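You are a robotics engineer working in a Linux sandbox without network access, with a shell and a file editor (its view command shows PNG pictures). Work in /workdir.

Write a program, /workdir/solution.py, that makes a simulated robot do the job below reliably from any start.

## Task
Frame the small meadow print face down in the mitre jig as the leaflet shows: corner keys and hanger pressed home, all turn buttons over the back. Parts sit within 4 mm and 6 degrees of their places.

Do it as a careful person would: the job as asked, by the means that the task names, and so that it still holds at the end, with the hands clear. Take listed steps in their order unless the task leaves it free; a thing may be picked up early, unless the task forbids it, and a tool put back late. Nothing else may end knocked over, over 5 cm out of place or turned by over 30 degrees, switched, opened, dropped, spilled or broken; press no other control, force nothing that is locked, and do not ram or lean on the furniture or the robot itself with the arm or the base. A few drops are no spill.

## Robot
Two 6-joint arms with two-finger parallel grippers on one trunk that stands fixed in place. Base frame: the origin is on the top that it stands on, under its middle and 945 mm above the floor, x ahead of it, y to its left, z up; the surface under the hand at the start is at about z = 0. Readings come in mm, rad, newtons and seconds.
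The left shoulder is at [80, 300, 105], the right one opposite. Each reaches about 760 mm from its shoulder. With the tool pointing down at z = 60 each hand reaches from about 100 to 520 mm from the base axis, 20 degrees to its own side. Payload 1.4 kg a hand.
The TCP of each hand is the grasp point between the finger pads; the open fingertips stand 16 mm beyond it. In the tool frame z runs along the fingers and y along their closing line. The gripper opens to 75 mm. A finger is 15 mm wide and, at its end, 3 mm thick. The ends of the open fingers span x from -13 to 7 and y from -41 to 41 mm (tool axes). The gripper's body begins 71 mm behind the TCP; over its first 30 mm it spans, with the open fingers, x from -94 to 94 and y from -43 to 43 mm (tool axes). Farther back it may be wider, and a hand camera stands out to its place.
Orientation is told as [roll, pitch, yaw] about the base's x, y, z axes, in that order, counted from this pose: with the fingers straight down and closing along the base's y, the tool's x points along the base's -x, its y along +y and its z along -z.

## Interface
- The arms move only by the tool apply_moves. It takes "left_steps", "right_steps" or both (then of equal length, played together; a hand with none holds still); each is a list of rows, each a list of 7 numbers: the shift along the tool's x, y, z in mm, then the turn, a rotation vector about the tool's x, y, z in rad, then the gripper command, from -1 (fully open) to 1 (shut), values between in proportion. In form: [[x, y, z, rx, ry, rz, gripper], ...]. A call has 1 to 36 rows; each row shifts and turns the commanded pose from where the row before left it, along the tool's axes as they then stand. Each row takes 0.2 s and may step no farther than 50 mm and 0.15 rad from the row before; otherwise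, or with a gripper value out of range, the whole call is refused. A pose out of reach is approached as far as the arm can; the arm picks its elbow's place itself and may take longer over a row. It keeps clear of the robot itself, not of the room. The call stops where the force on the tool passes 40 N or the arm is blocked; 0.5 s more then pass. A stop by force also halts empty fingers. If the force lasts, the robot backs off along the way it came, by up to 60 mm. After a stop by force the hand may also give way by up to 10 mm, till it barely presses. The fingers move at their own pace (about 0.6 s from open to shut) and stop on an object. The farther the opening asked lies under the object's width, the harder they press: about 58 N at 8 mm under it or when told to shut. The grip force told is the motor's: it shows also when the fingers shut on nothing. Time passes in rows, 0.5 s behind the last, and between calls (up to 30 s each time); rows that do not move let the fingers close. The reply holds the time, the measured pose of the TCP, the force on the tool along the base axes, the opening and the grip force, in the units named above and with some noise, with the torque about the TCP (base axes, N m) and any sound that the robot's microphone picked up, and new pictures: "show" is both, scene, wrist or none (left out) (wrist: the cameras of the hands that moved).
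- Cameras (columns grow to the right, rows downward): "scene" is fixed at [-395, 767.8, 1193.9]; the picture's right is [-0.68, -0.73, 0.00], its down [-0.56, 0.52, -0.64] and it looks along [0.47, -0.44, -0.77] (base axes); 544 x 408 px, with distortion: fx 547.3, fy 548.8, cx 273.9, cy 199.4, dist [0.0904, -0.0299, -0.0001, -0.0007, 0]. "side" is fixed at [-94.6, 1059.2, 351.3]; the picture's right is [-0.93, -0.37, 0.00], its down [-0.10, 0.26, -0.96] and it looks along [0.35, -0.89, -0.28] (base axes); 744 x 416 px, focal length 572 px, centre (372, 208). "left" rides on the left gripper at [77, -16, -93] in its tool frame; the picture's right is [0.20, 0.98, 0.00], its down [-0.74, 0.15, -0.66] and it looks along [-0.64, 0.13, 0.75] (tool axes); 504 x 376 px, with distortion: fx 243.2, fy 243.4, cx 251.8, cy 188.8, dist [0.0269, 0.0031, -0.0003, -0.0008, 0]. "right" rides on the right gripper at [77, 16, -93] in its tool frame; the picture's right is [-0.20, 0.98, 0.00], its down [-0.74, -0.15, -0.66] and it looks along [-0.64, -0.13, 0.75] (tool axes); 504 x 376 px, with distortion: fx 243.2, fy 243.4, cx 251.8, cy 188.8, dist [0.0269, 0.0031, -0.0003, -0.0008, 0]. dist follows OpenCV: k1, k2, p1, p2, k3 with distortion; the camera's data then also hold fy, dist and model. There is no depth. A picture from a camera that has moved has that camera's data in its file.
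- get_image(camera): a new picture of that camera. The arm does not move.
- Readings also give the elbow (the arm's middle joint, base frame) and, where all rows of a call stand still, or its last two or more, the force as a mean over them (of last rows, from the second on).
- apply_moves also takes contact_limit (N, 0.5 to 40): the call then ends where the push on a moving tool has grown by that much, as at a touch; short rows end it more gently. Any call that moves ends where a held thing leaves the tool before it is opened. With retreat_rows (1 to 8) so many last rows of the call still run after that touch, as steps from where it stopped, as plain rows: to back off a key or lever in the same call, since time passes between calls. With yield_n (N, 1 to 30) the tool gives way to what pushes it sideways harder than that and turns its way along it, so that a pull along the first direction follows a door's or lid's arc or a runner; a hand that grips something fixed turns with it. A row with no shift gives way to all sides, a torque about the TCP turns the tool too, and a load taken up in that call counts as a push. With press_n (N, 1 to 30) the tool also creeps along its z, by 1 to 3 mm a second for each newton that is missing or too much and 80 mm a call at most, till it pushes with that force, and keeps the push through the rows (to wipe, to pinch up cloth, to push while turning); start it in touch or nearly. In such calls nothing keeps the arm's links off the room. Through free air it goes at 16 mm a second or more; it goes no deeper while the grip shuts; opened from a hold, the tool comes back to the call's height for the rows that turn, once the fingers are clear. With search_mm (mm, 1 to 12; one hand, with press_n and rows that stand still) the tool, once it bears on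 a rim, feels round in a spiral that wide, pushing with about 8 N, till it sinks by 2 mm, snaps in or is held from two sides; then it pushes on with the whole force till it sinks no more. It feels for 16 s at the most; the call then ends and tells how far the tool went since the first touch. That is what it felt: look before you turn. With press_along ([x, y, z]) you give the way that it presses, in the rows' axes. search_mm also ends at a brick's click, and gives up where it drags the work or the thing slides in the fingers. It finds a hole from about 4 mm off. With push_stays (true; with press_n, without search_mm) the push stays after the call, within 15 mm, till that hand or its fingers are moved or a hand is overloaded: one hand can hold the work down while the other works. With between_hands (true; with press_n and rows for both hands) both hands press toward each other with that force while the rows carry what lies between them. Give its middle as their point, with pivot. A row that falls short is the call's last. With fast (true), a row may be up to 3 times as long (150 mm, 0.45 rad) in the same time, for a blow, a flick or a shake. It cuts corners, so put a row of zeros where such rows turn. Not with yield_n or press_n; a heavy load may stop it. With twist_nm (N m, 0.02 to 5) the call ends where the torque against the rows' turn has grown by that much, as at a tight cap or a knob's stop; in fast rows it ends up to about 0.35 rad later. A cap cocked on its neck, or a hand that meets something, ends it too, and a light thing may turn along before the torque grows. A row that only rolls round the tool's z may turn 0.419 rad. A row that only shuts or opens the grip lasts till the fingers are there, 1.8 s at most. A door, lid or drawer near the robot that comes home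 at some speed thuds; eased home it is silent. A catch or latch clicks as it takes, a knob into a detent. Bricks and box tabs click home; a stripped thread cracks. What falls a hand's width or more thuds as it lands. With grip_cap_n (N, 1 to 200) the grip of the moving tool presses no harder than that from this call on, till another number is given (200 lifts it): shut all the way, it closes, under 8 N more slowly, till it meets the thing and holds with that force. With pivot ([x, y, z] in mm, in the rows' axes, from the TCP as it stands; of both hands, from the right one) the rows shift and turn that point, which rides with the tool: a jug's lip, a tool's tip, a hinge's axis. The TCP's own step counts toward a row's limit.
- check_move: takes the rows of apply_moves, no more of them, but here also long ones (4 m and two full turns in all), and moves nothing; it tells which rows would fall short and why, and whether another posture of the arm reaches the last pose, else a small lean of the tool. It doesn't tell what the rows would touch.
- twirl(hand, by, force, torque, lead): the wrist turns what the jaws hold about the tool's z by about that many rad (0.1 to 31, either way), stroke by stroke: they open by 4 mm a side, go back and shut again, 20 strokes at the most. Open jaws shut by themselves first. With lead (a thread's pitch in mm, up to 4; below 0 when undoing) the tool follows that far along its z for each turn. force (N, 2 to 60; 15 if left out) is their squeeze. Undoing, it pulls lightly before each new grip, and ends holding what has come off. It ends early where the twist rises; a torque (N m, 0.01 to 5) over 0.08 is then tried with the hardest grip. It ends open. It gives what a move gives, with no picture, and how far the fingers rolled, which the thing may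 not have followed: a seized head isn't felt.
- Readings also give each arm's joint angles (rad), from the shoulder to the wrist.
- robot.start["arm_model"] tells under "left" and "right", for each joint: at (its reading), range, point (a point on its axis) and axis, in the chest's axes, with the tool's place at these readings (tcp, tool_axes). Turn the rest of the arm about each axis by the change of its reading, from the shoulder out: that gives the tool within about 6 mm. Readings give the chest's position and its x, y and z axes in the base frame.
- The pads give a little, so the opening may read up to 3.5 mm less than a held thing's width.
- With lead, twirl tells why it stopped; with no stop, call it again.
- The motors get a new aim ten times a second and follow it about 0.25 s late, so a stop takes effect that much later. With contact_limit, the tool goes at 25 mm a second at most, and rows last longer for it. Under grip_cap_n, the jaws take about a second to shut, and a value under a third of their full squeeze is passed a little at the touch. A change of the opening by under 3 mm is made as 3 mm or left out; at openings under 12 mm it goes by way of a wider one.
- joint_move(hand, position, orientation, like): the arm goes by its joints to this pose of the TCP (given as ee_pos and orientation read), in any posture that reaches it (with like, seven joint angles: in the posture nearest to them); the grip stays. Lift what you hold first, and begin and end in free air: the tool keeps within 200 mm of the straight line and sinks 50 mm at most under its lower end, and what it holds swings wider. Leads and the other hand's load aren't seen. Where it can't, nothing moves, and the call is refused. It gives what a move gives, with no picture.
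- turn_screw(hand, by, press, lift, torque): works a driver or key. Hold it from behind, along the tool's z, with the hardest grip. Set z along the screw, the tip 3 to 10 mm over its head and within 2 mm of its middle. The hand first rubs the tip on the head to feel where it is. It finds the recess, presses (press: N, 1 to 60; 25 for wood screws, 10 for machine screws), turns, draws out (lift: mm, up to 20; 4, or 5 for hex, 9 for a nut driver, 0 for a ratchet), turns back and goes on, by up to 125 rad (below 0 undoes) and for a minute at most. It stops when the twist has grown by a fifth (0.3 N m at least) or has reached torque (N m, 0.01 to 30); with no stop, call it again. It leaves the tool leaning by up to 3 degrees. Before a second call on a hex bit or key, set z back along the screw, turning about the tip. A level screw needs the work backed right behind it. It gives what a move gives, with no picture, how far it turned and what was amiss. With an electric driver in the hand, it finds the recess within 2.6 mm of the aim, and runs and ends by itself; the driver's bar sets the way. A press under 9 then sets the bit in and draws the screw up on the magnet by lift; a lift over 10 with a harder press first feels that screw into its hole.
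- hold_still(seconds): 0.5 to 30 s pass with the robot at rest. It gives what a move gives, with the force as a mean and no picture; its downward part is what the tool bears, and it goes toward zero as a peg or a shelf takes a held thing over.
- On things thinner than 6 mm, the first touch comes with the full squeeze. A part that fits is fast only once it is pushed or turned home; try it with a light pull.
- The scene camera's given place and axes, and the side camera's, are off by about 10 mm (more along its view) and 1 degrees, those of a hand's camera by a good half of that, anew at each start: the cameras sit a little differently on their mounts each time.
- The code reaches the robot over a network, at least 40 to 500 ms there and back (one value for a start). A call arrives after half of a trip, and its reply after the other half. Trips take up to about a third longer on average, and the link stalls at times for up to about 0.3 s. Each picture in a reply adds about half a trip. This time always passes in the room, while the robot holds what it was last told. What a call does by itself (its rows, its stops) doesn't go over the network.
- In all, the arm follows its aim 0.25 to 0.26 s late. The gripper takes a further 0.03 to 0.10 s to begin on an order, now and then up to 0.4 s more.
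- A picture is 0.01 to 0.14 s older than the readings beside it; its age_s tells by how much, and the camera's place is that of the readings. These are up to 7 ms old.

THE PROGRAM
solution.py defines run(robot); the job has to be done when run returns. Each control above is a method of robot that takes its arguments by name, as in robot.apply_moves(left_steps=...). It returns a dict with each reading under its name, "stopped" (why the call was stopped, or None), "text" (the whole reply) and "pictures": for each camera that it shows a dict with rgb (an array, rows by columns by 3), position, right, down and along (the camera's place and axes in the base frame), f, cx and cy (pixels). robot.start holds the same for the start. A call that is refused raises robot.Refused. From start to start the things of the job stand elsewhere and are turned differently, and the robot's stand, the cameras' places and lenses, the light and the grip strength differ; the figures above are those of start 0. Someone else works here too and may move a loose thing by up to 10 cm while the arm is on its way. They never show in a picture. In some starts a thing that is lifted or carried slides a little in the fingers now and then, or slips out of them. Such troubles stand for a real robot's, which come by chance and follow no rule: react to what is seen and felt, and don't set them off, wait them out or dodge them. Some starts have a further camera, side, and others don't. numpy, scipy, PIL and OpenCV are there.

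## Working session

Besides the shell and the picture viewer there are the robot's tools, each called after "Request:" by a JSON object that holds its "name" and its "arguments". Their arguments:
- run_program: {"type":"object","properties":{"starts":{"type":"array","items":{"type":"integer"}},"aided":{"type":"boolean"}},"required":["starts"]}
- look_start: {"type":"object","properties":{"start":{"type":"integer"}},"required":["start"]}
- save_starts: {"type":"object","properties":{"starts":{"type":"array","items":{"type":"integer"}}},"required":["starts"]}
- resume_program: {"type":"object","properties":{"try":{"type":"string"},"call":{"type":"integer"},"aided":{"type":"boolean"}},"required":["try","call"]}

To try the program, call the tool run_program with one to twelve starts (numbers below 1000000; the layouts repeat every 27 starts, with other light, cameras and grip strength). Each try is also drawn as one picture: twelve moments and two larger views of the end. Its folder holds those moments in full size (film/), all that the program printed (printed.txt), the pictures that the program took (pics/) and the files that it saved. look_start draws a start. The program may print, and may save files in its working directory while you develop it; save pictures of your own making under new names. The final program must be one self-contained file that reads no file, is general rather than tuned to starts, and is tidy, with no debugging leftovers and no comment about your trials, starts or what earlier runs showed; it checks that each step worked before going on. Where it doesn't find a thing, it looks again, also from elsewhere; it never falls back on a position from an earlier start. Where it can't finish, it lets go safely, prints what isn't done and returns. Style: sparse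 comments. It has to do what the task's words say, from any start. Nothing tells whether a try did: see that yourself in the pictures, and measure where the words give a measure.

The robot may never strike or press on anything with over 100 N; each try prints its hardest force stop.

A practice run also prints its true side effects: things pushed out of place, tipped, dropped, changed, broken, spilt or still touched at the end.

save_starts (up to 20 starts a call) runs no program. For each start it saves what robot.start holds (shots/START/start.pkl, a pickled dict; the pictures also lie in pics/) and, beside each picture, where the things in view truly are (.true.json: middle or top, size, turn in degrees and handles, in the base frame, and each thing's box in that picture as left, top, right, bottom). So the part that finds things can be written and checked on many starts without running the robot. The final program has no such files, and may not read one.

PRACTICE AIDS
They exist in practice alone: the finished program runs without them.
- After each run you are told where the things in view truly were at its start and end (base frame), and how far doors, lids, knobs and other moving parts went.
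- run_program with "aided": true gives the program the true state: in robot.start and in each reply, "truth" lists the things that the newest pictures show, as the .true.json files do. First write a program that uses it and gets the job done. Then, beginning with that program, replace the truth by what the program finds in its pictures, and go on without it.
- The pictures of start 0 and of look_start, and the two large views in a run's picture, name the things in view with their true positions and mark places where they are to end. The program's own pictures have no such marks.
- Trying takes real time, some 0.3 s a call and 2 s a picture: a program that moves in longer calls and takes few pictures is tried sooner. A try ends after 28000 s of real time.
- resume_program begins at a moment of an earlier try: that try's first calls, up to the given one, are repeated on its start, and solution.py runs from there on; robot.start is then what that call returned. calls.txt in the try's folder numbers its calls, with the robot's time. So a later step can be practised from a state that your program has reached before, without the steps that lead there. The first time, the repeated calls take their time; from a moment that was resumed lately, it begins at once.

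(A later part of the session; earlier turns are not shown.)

```bash
cd /workdir && ls runs | tail -12 && for d in runs/053_*; do echo == $d; grep -a -i -E "tipp|examin|TROUBLE|fallen|keyed|dropp" $d/log.txt | cut -c1-170 | head -30; done
```

```text
052_start152
052_start153
052_start154
052_start155
053_start156
053_start158
053_start159
053_start160
053_start161
053_start162
053_start163
053_start164
== runs/053_start156
[122 p30] TROUBLE something slipped out of the right hand
[328 p57] TROUBLE dropped
[341 p61] examined [(np.float64(0.74), np.float64(0.0)), (np.float64(0.74), np.float64(0.0)), (np.float64(0.74), np.float64(0.0)), (np.float64(0.74), np.float64(0.0)), (n
[341 p61] tipping [ 293.91 -463.14   -0.06] 57.77 (np.float64(-10.000000000000002), np.float64(10.000000000000002), np.float64(-8.000000000000002), np.float64(8.000000000
[420 p73] examined [(np.float64(0.71), np.float64(0.0)), (np.float64(0.71), np.float64(0.0)), (np.float64(0.71), np.float64(0.0)), (np.float64(0.71), np.float64(0.0)), (n
[420 p73] tipping [ 240.62 -424.79   -0.06] 39.28 (np.float64(-9.999999999999998), np.float64(9.999999999999998), np.float64(-8.0), np.float64(8.0), 0, np.float64(11.0000
[489 p83] examined [(np.float64(0.78), np.float64(1.0)), (np.float64(0.82), np.float64(1.0)), (np.float64(0.82), np.float64(1.0)), (np.float64(0.83), np.float64(1.0)), (n
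[503 p85] TROUBLE dropped
[509 p87] TROUBLE the key is gone
[523 p91] examined [(np.float64(0.71), np.float64(-1.0)), (np.float64(0.84), np.float64(1.0)), (np.float64(0.85), np.float64(1.0)), (np.float64(0.85), np.float64(1.0)), (
[573 p98] examined [(np.float64(0.76), np.float64(1.0)), (np.float64(0.8), np.float64(-1.0)), (np.float64(0.81), np.float64(-1.0)), (np.float64(0.81), np.float64(-1.0)), 
[573 p98] tipping [ 263.39 -467.38    0.  ] -165.6 (np.float64(-10.0), np.float64(10.0), np.float64(-5.500000000000002), np.float64(5.500000000000002), 0, np.float64(15.9
[608 p105] examined [(np.float64(0.69), np.float64(0.0)), (np.float64(0.69), np.float64(0.0)), (np.float64(0.69), np.float64(-0.0)), (np.float64(0.69), np.float64(-0.0)),
[608 p105] tipping [ 240.37 -426.65   -0.06] 168.33 (np.float64(-10.0), np.float64(10.0), np.float64(-8.0), np.float64(8.0), 0, np.float64(11.0)) right 1 (array([ 246.31,
[638 p111] examined [(np.float64(0.72), np.float64(-1.0)), (np.float64(0.85), np.float64(1.0)), (np.float64(0.85), np.float64(1.0)), (np.float64(0.85), np.float64(1.0)), 
[652 p113] TROUBLE dropped
[666 p117] examined [(np.float64(0.64), np.float64(-0.0)), (np.float64(0.72), np.float64(0.0)), (np.float64(0.72), np.float64(0.0)), (np.float64(0.72), np.float64(0.0)), 
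[666 p117] tipping [ 170.6  -453.74   -0.06] 78.35 (np.float64(-10.0), np.float64(10.0), np.float64(-8.0), np.float64(8.0), 0, np.float64(11.000000000000002)) right 52 []
[698 p124] examined [(np.float64(0.75), np.float64(0.0)), (np.float64(0.75), np.float64(0.0)), (np.float64(0.75), np.float64(0.0)), (np.float64(0.75), np.float64(0.0)), (
[698 p124] tipping [ 240.76 -427.31   -0.06] 39.4 (np.float64(-10.0), np.float64(10.0), np.float64(-8.0), np.float64(8.0), 0, np.float64(11.000000000000002)) right 1 (arr
[729 p130] examined [(np.float64(0.7), np.float64(1.0)), (np.float64(0.83), np.float64(1.0)), (np.float64(0.83), np.float64(1.0)), (np.float64(0.83), np.float64(1.0)), (n
== runs/053_start158
[253 p48] TROUBLE dropped
[267 p52] examined [(np.float64(0.64), np.float64(0.0)), (np.float64(0.73), np.float64(0.0)), (np.float64(0.73), np.float64(0.0)), (np.float64(0.73), np.float64(0.0)), (n
[267 p52] tipping [229.48 -83.51  -0.06] 111.43 (np.float64(-10.0), np.float64(10.0), np.float64(-8.0), np.float64(8.0), 0, np.float64(11.000000000000002)) left 27 []
[354 p64] examined [(np.float64(0.71), np.float64(0.0)), (np.float64(0.71), np.float64(0.0)), (np.float64(0.71), np.float64(0.0)), (np.float64(0.71), np.float64(0.0)), (n
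[354 p64] tipping [311.42 -83.42  -0.06] 120.23 (np.float64(-10.0), np.float64(10.0), np.float64(-8.0), np.float64(8.0), 0, np.float64(11.000000000000002)) left 0 (array(
[431 p74] examined [(np.float64(0.73), np.float64(-1.0)), (np.float64(0.85), np.float64(1.0)), (np.float64(0.85), np.float64(1.0)), (np.float64(0.85), np.float64(1.0)), (
[454 p76] TROUBLE dropped
[541 p88] examined [(np.float64(0.67), np.float64(0.0)), (np.float64(0.7), np.float64(0.0)), (np.float64(0.7), np.float64(0.0)), (np.float64(0.7), np.float64(0.0)), (np.f
[541 p88] tipping [320.83 -85.    -0.06] 103.98 (np.float64(-10.0), np.float64(10.0), np.float64(-8.0), np.float64(8.0), 0, np.float64(11.0)) right 2 []
[574 p95] examined [(np.float64(0.72), np.float64(0.0)), (np.float64(0.72), np.float64(0.0)), (np.float64(0.72), np.float64(0.0)), (np.float64(0.72), np.float64(0.0)), (n
[574 p95] tipping [311.86 -85.07  -0.06] 119.75 (np.float64(-9.999999999999998), np.float64(9.999999999999998), np.float64(-8.0), np.float64(8.0), 0, np.float64(11.000000
[609 p101] examined [(np.float64(0.72), np.float64(-1.0)), (np.float64(0.86), np.float64(1.0)), (np.float64(0.86), np.float64(1.0)), (np.float64(0.86), np.float64(1.0)), 
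[622 p103] TROUBLE dropped
[636 p107] examined [(np.float64(0.66), np.float64(0.0)), (np.float64(0.7), np.float64(0.0)), (np.float64(0.7), np.float64(0.0)), (np.float64(0.7), np.float64(0.0)), (np.
[636 p107] tipping [ 285.99 -122.36   -0.06] 10.16 (np.float64(-10.0), np.float64(10.0), np.float64(-8.0), np.float64(8.0), 0, np.float64(11.000000000000002)) right 0 (ar
[665 p113] examined [(np.float64(0.68), np.float64(-1.0)), (np.float64(0.83), np.float64(1.0)), (np.float64(0.83), np.float64(1.0)), (np.float64(0.83), np.float64(1.0)), 
== runs/053_start159
[280 p53] TROUBLE dropped
[292 p57] examined [(np.float64(0.75), np.float64(-0.0)), (np.float64(0.75), np.float64(-0.0)), (np.float64(0.75), np.float64(-0.0)), (np.float64(0.76), np.float64(-0.0))
[292 p57] tipping [ 144.56 -516.22   -0.06] 41.18 (np.float64(-5.499999999999999), np.float64(5.499999999999999), np.float64(-8.0), np.float64(8.0), 0, np.float64(19.9999
[366 p69] examined [(np.float64(0.58), np.float64(0.0)), (np.float64(0.58), np.float64(0.0)), (np.float64(0.72), np.float64(-0.0)), (np.float64(0.74), np.float64(-0.0)), 
[366 p69] tipping [ 238.86 -284.44   -0.06] -19.28 (np.float64(-5.499999999999999), np.float64(5.499999999999999), np.float64(-8.0), np.float64(8.0), 0, np.float64(20.0))
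[420 p79] examined [(np.float64(0.81), np.float64(1.0)), (np.float64(0.84), np.float64(1.0)), (np.float64(0.84), np.float64(1.0)), (np.float64(0.84), np.float64(1.0)), (n
[469 p87] examined [(np.float64(0.85), np.float64(1.0)), (np.float64(0.85), np.float64(1.0)), (np.float64(0.85), np.float64(1.0)), (np.float64(0.85), np.float64(1.0)), (n
[483 p89] TROUBLE dropped
[497 p93] examined [(np.float64(0.77), np.float64(1.0)), (np.float64(0.84), np.float64(-1.0)), (np.float64(0.84), np.float64(-1.0)), (np.float64(0.84), np.float64(-1.0)),
[497 p93] tipping [ 268.66 -323.95    0.  ] -71.2 (np.float64(-10.0), np.float64(10.0), np.float64(-5.500000000000002), np.float64(5.500000000000002), 0, np.float64(16.0)
[529 p100] examined [(np.float64(0.69), np.float64(-1.0)), (np.float64(0.79), np.float64(1.0)), (np.float64(0.82), np.float64(1.0)), (np.float64(0.82), np.float64(1.0)), 
[577 p107] examined [(np.float64(0.82), np.float64(-1.0)), (np.float64(0.83), np.float64(1.0)), (np.float64(0.83), np.float64(1.0)), (np.float64(0.83), np.float64(1.0)), 
[585 p109] TROUBLE the key is gone
[600 p113] examined [(np.float64(0.88), np.float64(-1.0)), (np.float64(0.88), np.float64(-1.0)), (np.float64(0.88), np.float64(-1.0)), (np.float64(0.88), np.float64(-1.0)
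[600 p113] tipping [ 292.63 -316.08   -0.  ] -59.94 (np.float64(-10.0), np.float64(10.0), np.float64(-5.500000000000003), np.float64(5.500000000000003), 0, np.float64(16.
[637 p119] examined [(np.float64(0.65), np.float64(-0.0)), (np.float64(0.8), np.float64(-0.0)), (np.float64(0.8), np.float64(-0.0)), (np.float64(0.8), np.float64(-0.0)), 
[637 p119] tipping [ 238.91 -424.56   -0.06] -18.57 (np.float64(-10.0), np.float64(10.0), np.float64(-8.000000000000002), np.float64(8.000000000000002), 0, np.float64(11.
[671 p125] examined [(np.float64(0.84), np.float64(1.0)), (np.float64(0.84), np.float64(1.0)), (np.float64(0.84), np.float64(1.0)), (np.float64(0.84), np.float64(1.0)), (
[684 p127] TROUBLE dropped
[703 p132] examined [(np.float64(0.59), np.float64(-0.0)), (np.float64(0.7), np.float64(0.0)), (np.float64(0.7), np.float64(-0.0)), (np.float64(0.7), np.float64(-0.0)), (
[703 p132] tipping [ 241.8  -412.59   -0.06] 178.48 (np.float64(-10.000000000000002), np.float64(10.000000000000002), np.float64(-8.000000000000002), np.float64(8.0000000
[734 p138] examined [(np.float64(0.7), np.float64(-1.0)), (np.float64(0.71), np.float64(-1.0)), (np.float64(0.86), np.float64(1.0)), (np.float64(0.86), np.float64(1.0)), 
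== runs/053_start160
[280 p50] TROUBLE dropped
[292 p54] examined [(np.float64(0.76), np.float64(1.0)), (np.float64(0.76), np.float64(1.0)), (np.float64(0.76), np.float64(1.0)), (np.float64(0.76), np.float64(1.0)), (n
[370 p64] examined [(np.float64(0.72), np.float64(-0.0)), (np.float64(0.72), np.float64(-0.0)), (np.float64(0.72), np.float64(-0.0)), (np.float64(0.72), np.float64(-0.0))
[370 p64] tipping [ 256.45 -315.46   -0.06] -100.44 (np.float64(-10.000000000000002), np.float64(10.000000000000002), np.float64(-8.000000000000004), np.float64(8.0000000
[450 p79] examined [(np.float64(0.69), np.float64(-1.0)), (np.float64(0.81), np.float64(1.0)), (np.float64(0.83), np.float64(1.0)), (np.float64(0.83), np.float64(1.0)), (
[502 p86] examined [(np.float64(0.72), np.float64(-0.0)), (np.float64(0.74), np.float64(-0.0)), (np.float64(0.75), np.float64(-0.0)), (np.float64(0.75), np.float64(-0.0))
[502 p86] tipping [ 311.54 -282.53   -0.06] -100.33 (np.float64(-10.0), np.float64(10.0), np.float64(-8.0), np.float64(8.0), 0, np.float64(11.000000000000002)) right 0 (a
[535 p92] examined [(np.float64(0.7), np.float64(-1.0)), (np.float64(0.85), np.float64(1.0)), (np.float64(0.85), np.float64(1.0)), (np.float64(0.85), np.float64(1.0)), (n
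[549 p94] TROUBLE dropped
[561 p98] examined [(np.float64(0.88), np.float64(1.0)), (np.float64(0.88), np.float64(1.0)), (np.float64(0.88), np.float64(1.0)), (np.float64(0.88), np.float64(1.0)), (n
[626 p105] examined [(np.float64(0.79), np.float64(0.0)), (np.float64(0.79), np.float64(0.0)), (np.float64(0.79), np.float64(0.0)), (np.float64(0.79), np.float64(0.0)), (
[626 p105] tipping [ 321.49 -262.66   -0.06] 132.87 (np.float64(-10.0), np.float64(10.0), np.float64(-8.0), np.float64(8.0), 0, np.float64(11.000000000000002)) right 52 [
[660 p112] examined [(np.float64(0.65), np.float64(0.0)), (np.float64(0.74), np.float64(0.0)), (np.float64(0.74), np.float64(0.0)), (np.float64(0.74), np.float64(0.0)), (
[660 p112] tipping [ 239.9  -284.33   -0.06] 100.86 (np.float64(-10.0), np.float64(10.0), np.float64(-8.0), np.float64(8.0), 0, np.float64(11.0)) right 1 (array([ 245.08,
[691 p118] examined [(np.float64(0.74), np.float64(-1.0)), (np.float64(0.88), np.float64(1.0)), (np.float64(0.88), np.float64(1.0)), (np.float64(0.88), np.float64(1.0)), 
[705 p120] TROUBLE dropped
[719 p124] examined [(np.float64(0.74), np.float64(-0.0)), (np.float64(0.75), np.float64(-0.0)), (np.float64(0.75), np.float64(-0.0)), (np.float64(0.75), np.float64(-0.0)
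[719 p124] tipping [ 230.04 -255.19   -0.06] -46.76 (np.float64(-10.0), np.float64(10.0), np.float64(-8.000000000000002), np.float64(8.000000000000002), 0, np.float64(11.
[752 p131] examined [(np.float64(0.63), np.float64(-0.0)), (np.float64(0.73), np.float64(-0.0)), (np.float64(0.74), np.float64(-0.0)), (np.float64(0.74), np.float64(-0.0)
[752 p131] tipping [ 240.23 -284.19   -0.06] -41.3 (np.float64(-10.0), np.float64(10.0), np.float64(-8.000000000000002), np.float64(8.000000000000002), 0, np.float64(11.0
[786 p137] examined [(np.float64(0.75), np.float64(-1.0)), (np.float64(0.89), np.float64(1.0)), (np.float64(0.89), np.float64(1.0)), (np.float64(0.89), np.float64(1.0)), 
== runs/053_start161
[190 p35] TROUBLE something slipped out of the left hand
[203 p39] tipping [277.23 352.77  -0.05] -15.03 (-89.0, 89.0, -11, 11, 0, 30) left 0 (array([317.19, 296.69,  13.89]), np.float64(19.895798770851634))
[295 p51] TROUBLE dropped
[310 p55] examined [(np.float64(0.75), np.float64(-1.0)), (np.float64(0.84), np.float64(1.0)), (np.float64(0.84), np.float64(1.0)), (np.float64(0.84), np.float64(1.0)), (
[378 p65] examined [(np.float64(0.7), np.float64(-0.0)), (np.float64(0.7), np.float64(-0.0)), (np.float64(0.71), np.float64(-0.0)), (np.float64(0.71), np.float64(-0.0)), 
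[378 p65] tipping [ 263.04 -288.02   -0.06] -134.69 (np.float64(-10.000000000000005), np.float64(10.000000000000005), np.float64(-8.000000000000005), np.float64(8.0000000
[463 p79] examined [(np.float64(0.64), np.float64(-1.0)), (np.float64(0.78), np.float64(1.0)), (np.float64(0.79), np.float64(1.0)), (np.float64(0.79), np.float64(1.0)), (
[506 p86] examined [(np.float64(0.68), np.float64(-1.0)), (np.float64(0.68), np.float64(-1.0)), (np.float64(0.83), np.float64(1.0)), (np.float64(0.83), np.float64(1.0)), 
[521 p88] TROUBLE dropped
[535 p92] examined [(np.float64(0.74), np.float64(1.0)), (np.float64(0.84), np.float64(-1.0)), (np.float64(0.84), np.float64(-1.0)), (np.float64(0.84), np.float64(-1.0)),
[535 p92] tipping [ 231.1  -212.63    0.  ] -150.59 (np.float64(-10.0), np.float64(10.0), np.float64(-5.500000000000002), np.float64(5.500000000000002), 0, np.float64(16.
[570 p98] examined [(np.float64(0.69), np.float64(-1.0)), (np.float64(0.81), np.float64(1.0)), (np.float64(0.83), np.float64(1.0)), (np.float64(0.83), np.float64(1.0)), (
[614 p105] examined [(np.float64(0.73), np.float64(-0.0)), (np.float64(0.75), np.float64(-0.0)), (np.float64(0.75), np.float64(-0.0)), (np.float64(0.76), np.float64(-0.0)
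[614 p105] tipping [ 311.1  -156.24   -0.06] -41.27 (np.float64(-10.0), np.float64(10.0), np.float64(-8.000000000000002), np.float64(8.000000000000002), 0, np.float64(10.
[645 p111] examined [(np.float64(0.7), np.float64(-1.0)), (np.float64(0.83), np.float64(1.0)), (np.float64(0.83), np.float64(1.0)), (np.float64(0.84), np.float64(1.0)), (
[659 p113] TROUBLE dropped
[677 p118] examined [(np.float64(0.65), np.float64(-0.0)), (np.float64(0.65), np.float64(-0.0)), (np.float64(0.77), np.float64(0.0)), (np.float64(0.77), np.float64(0.0)),
[677 p118] tipping [ 311.58 -165.56   -0.06] 28.46 (np.float64(-9.999999999999998), np.float64(9.999999999999998), np.float64(-8.0), np.float64(8.0), 0, np.float64(11.000
[711 p125] examined [(np.float64(0.53), np.float64(0.0)), (np.float64(0.71), np.float64(0.0)), (np.float64(0.71), np.float64(-0.0)), (np.float64(0.71), np.float64(0.0)), 
[711 p125] tipping [ 311.56 -154.94   -0.06] 0.87 (np.float64(-10.0), np.float64(10.0), np.float64(-8.0), np.float64(8.0), 0, np.float64(11.000000000000002)) right 0 (arr
[743 p131] examined [(np.float64(0.73), np.float64(-1.0)), (np.float64(0.84), np.float64(1.0)), (np.float64(0.84), np.float64(1.0)), (np.float64(0.84), np.float64(1.0)), 
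== runs/053_start162
[268 p50] TROUBLE dropped
[283 p54] examined [(np.float64(0.69), np.float64(0.0)), (np.float64(0.75), np.float64(0.0)), (np.float64(0.75), np.float64(0.0)), (np.float64(0.77), np.float64(-0.0)), (
[283 p54] tipping [298.91 -97.38  -0.06] 171.52 (np.float64(-10.000000000000002), np.float64(10.000000000000002), np.float64(-8.000000000000004), np.float64(8.00000000000
[381 p69] examined [(np.float64(0.47), np.float64(0.0)), (np.float64(0.68), np.float64(0.0)), (np.float64(0.68), np.float64(0.0)), (np.float64(0.82), np.float64(-0.0)), (
[381 p69] tipping [ 311.09 -155.58   -0.06] -159.6 (np.float64(-10.000000000000004), np.float64(10.000000000000004), np.float64(-8.000000000000005), np.float64(8.00000000
[467 p83] examined [(np.float64(0.84), np.float64(1.0)), (np.float64(0.84), np.float64(1.0)), (np.float64(0.84), np.float64(1.0)), (np.float64(0.84), np.float64(1.0)), (n
[522 p90] examined [(np.float64(0.88), np.float64(1.0)), (np.float64(0.88), np.float64(1.0)), (np.float64(0.88), np.float64(1.0)), (np.float64(0.88), np.float64(1.0)), (n
[539 p92] TROUBLE dropped
[553 p96] examined [(np.float64(0.71), np.float64(0.0)), (np.float64(0.72), np.float64(0.0)), (np.float64(0.72), np.float64(0.0)), (np.float64(0.72), np.float64(0.0)), (n
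[553 p96] tipping [ 336.72 -182.92   -0.06] 91.35 (np.float64(-10.0), np.float64(10.0), np.float64(-8.0), np.float64(8.0), 0, np.float64(11.000000000000002)) left 80 []
[593 p103] examined [(np.float64(0.7), np.float64(-1.0)), (np.float64(0.85), np.float64(1.0)), (np.float64(0.85), np.float64(1.0)), (np.float64(0.85), np.float64(1.0)), (
[652 p110] examined [(np.float64(0.59), np.float64(0.0)), (np.float64(0.7), np.float64(0.0)), (np.float64(0.7), np.float64(-0.0)), (np.float64(0.71), np.float64(0.0)), (n
[652 p110] tipping [ 310.12 -226.39   -0.06] 3.69 (np.float64(-10.0), np.float64(10.0), np.float64(-8.0), np.float64(8.0), 0, np.float64(11.000000000000002)) right 1 (arr
[684 p116] examined [(np.float64(0.76), np.float64(-1.0)), (np.float64(0.83), np.float64(1.0)), (np.float64(0.83), np.float64(1.0)), (np.float64(0.83), np.float64(1.0)), 
[704 p118] TROUBLE dropped
[719 p122] examined [(np.float64(0.78), np.float64(-1.0)), (np.float64(0.86), np.float64(1.0)), (np.float64(0.86), np.float64(1.0)), (np.float64(0.86), np.float64(1.0)), 
== runs/053_start163
[307 p54] TROUBLE dropped
[319 p58] examined [(np.float64(0.56), np.float64(0.0)), (np.float64(0.72), np.float64(-0.0)), (np.float64(0.72), np.float64(-0.0)), (np.float64(0.72), np.float64(-0.0)),
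[319 p58] tipping [ 261.28 -494.6    -0.06] -31.91 (np.float64(-10.0), np.float64(10.0), np.float64(-8.0), np.float64(8.0), 0, np.float64(11.000000000000004)) right 1 (ar
[415 p70] examined [(np.float64(0.68), np.float64(-1.0)), (np.float64(0.68), np.float64(-1.0)), (np.float64(0.82), np.float64(1.0)), (np.float64(0.82), np.float64(1.0)), 
[474 p77] TROUBLE dropped
[487 p81] examined [(np.float64(0.73), np.float64(1.0)), (np.float64(0.8), np.float64(-1.0)), (np.float64(0.8), np.float64(-1.0)), (np.float64(0.8), np.float64(-1.0)), (n
[487 p81] tipping [ 327.62 -287.7     0.  ] -56.58 (np.float64(-10.0), np.float64(10.0), np.float64(-5.5), np.float64(5.5), 0, np.float64(16.0)) right 0 (array([ 313.07, 
[557 p91] examined [(np.float64(0.64), np.float64(0.0)), (np.float64(0.7), np.float64(0.0)), (np.float64(0.7), np.float64(0.0)), (np.float64(0.7), np.float64(0.0)), (np.f
[557 p91] tipping [ 311.32 -281.07   -0.06] 160.57 (np.float64(-9.999999999999998), np.float64(9.999999999999998), np.float64(-8.0), np.float64(8.0), 0, np.float64(11.0))
[592 p98] examined [(np.float64(0.56), np.float64(0.0)), (np.float64(0.71), np.float64(0.0)), (np.float64(0.71), np.float64(0.0)), (np.float64(0.71), np.float64(0.0)), (n
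[592 p98] tipping [ 238.53 -354.55   -0.06] 159.42 (np.float64(-10.000000000000002), np.float64(10.000000000000002), np.float64(-8.0), np.float64(8.0), 0, np.float64(11.0
[624 p104] examined [(np.float64(0.65), np.float64(-1.0)), (np.float64(0.65), np.float64(-1.0)), (np.float64(0.8), np.float64(1.0)), (np.float64(0.8), np.float64(1.0)), (
[638 p106] TROUBLE dropped
[652 p110] examined [(np.float64(0.56), np.float64(-0.0)), (np.float64(0.69), np.float64(-0.0)), (np.float64(0.69), np.float64(0.0)), (np.float64(0.7), np.float64(0.0)), 
[652 p110] tipping [ 236.36 -350.12   -0.06] 175.1 (np.float64(-10.0), np.float64(10.0), np.float64(-8.0), np.float64(8.0), 0, np.float64(11.000000000000002)) right 1 (ar
[687 p117] examined [(np.float64(0.67), np.float64(-1.0)), (np.float64(0.68), np.float64(-1.0)), (np.float64(0.83), np.float64(1.0)), (np.float64(0.83), np.float64(1.0)),
== runs/053_start164
[278 p52] TROUBLE dropped
[291 p56] examined [(np.float64(0.77), np.float64(1.0)), (np.float64(0.83), np.float64(1.0)), (np.float64(0.83), np.float64(1.0)), (np.float64(0.83), np.float64(1.0)), (n
[342 p64] examined [(np.float64(0.72), np.float64(-1.0)), (np.float64(0.85), np.float64(1.0)), (np.float64(0.85), np.float64(1.0)), (np.float64(0.85), np.float64(1.0)), (
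[410 p70] TROUBLE dropped
[424 p74] examined [(np.float64(0.75), np.float64(-0.0)), (np.float64(0.75), np.float64(-0.0)), (np.float64(0.75), np.float64(-0.0)), (np.float64(0.75), np.float64(-0.0))
[424 p74] tipping [ 268.9  -445.11   -0.06] -119.41 (np.float64(-10.000000000000002), np.float64(10.000000000000002), np.float64(-8.000000000000002), np.float64(8.0000000
[486 p84] examined [(np.float64(0.68), np.float64(-1.0)), (np.float64(0.78), np.float64(1.0)), (np.float64(0.82), np.float64(1.0)), (np.float64(0.82), np.float64(1.0)), (
[547 p91] examined [(np.float64(0.66), np.float64(-1.0)), (np.float64(0.83), np.float64(1.0)), (np.float64(0.83), np.float64(1.0)), (np.float64(0.83), np.float64(1.0)), (
[561 p93] TROUBLE dropped
[573 p97] examined [(np.float64(0.6), np.float64(0.0)), (np.float64(0.6), np.float64(0.0)), (np.float64(0.78), np.float64(-0.0)), (np.float64(0.78), np.float64(-0.0)), (n
[573 p97] tipping [ 222.64 -445.09   -0.06] -41.65 (np.float64(-10.0), np.float64(10.0), np.float64(-8.000000000000002), np.float64(8.000000000000002), 0, np.float64(11.0
[604 p103] examined [(np.float64(0.72), np.float64(-1.0)), (np.float64(0.72), np.float64(-1.0)), (np.float64(0.85), np.float64(1.0)), (np.float64(0.86), np.float64(1.0)),
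```

```bash
cd /workdir && cat dev/x50.py; echo ------; cat dev/x53.py; echo -----; cat build.sh; wc -l src/*
```

```text
_pick = Handler.pick
_drops = Counter()
def _dropping(self, arm, thing, i):
    ok = _pick(self, arm, thing, i)
    n = sum(t.placed for t in self.things)
    if ok and thing.kind.exact and thing.kind.name in LENGTHS and _drops[n] < 1 and n % 2 == _S['par']:
        _drops[n] += 1
        a = _S['rng'].choice([-50, -45, 45, 50])
        with suppress(Failed): arm.move(arm.T @ turn(x=a))
        say('DROP', thing.kind.name, a, arm.T[:3, 3]); arm.fingers(60)
        raise Slipped('dropped')
    return ok
Handler.pick = _dropping
def small(job):
    job.find_rack(); job.search({'key': 4, 'hanger': 1}, job.jig[:3, 3] + [-40, -300, 0])
    for thing in job.named(*SMALL):
        try:
            costs = job.grips(thing, thing.T); arm, i = min(costs, key=costs.get)
            if not job.pick(arm, thing, i): continue
            a = _S['rng'].choice([0, 0, 10, -10]); arm.move(arm.T @ turn(y=a))
            arm.fingers(50); arm.load = None; job.call('hold_still', seconds=1)
            say('DROP', thing.kind.name, i, a, arm.T[:3, 3])
            arm.gap = OPEN; job.look(arm); job.close_look(thing.T[:3, 3], (-40, 40))
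        except Failed as e: say('TROUBLE', e)
def body(job):
    _S['most'] = 130; _S['rng'] = np.random.default_rng(int(abs(job.reply['left_ee_pos'][0]) * 10)); _S['par'] = _S['rng'].integers(2)
    job.calibrate(); checkpoint(job, 'cal')
    try: job.lay_mouldings(); print('laid')
    finally: checkpoint(job, 'laid')
    small(job)
def run(robot): dev_run(robot, Framer, body)
------
_pick = Handler.pick
_drops = Counter()
def _dropping(self, arm, thing, i):
    ok = _pick(self, arm, thing, i)
    n = sum(t.placed for t in self.things)
    if ok and thing.kind.name == 'key' and not thing.doubtful and _drops[n] < 1 and n != 5:
        _drops[n] += 1
        a = _S['rng'].choice([-20, 20, 12, -12])
        with suppress(Failed): arm.move(shift(z=-25) @ arm.T @ turn(y=a))
        say('DROP', thing.kind.name, a, arm.T[:3, 3]); arm.fingers(50)
        raise Slipped('dropped')
    return ok
Handler.pick = _dropping
def body(job):
    _S['most'] = 170; _S['rng'] = np.random.default_rng(int(abs(job.reply['left_ee_pos'][0]) * 10))
    job.calibrate(); job.lay_mouldings(); checkpoint(job, 'laid')
    try: job.set_keys(); print('keyed')
    finally:
        for arm in job.arms: job.withdraw(arm)
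def run(robot): dev_run(robot, Framer, body)
-----
#!/bin/bash
# build.sh [experiment]
cd /workdir
if [ -n "$1" ]; then cat src/[a-y]_*.py src/z_dev.py "$1" > solution.py
else cat src/[a-y]_*.py | grep -vE '^\s*(say|checkpoint)\(|# DEV' > solution.py; fi
python -m py_compile solution.py && wc -l solution.py
   105 src/a_geometry.py
   301 src/b_vision.py
   102 src/c_kinematics.py
    78 src/d_models.py
   381 src/e_arm.py
   127 src/f_job.py
   240 src/g_things.py
   491 src/h_handling.py
    98 src/i_frame.py
   252 src/j_sheets.py
   125 src/k_finish.py
    62 src/z_dev.py
  2362 total
```

```bash
cd /workdir && ls runs/053_start158 runs/053_start158/film | head -50; for s in 158 160 162; do echo == $s; tail -5 runs/053_start$s/log.txt | cut -c1-250; done
```

```text
runs/053_start158:
calls.txt
ck_390.1.pkl
film
film.png
log.txt
pics
pics.pkl
printed.txt
solution.py

runs/053_start158/film:
00_0s.png
01_43s.png
02_88s.png
03_137s.png
04_196s.png
05_284s.png
06_356s.png
07_512s.png
08_703s.png
09_877s.png
10_1028s.png
11_1193s.png
== 158
[693 p117] push 24.0 [ 2.8  5.1 12.6] [224.58  12.66  33.92] False
[694 p117] ODD apply_moves {} {'heard': 'snap'}
[694 p117] push 36.0 [ 1.7  3.9 16.8] [224.51  12.54  31.93] True
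[697 p117] home
[698 p117] END real 1335.66 cpu 77.63
== 160
[849 p142] push 24.0 [ 3.3  3.3 14.9] [ 228.4  -184.23   33.83] False
[850 p142] ODD apply_moves {} {'heard': 'snap'}
[850 p142] push 36.0 [ 1.6  1.6 23.7] [ 228.27 -184.36   32.08] True
[853 p142] home
[854 p142] END real 1545.24 cpu 104.4
== 162
[760 p127] push 12.0 [ 0.  -2.2  7.2] [225.77  15.08  34.09] False
[761 p127] ODD apply_moves {} {'heard': 'snap'}
[761 p127] push 24.0 [ 3.4 -5.8 12.3] [225.64  15.18  32.58] True
[764 p127] home
[765 p127] END real 1416.23 cpu 92.42
```

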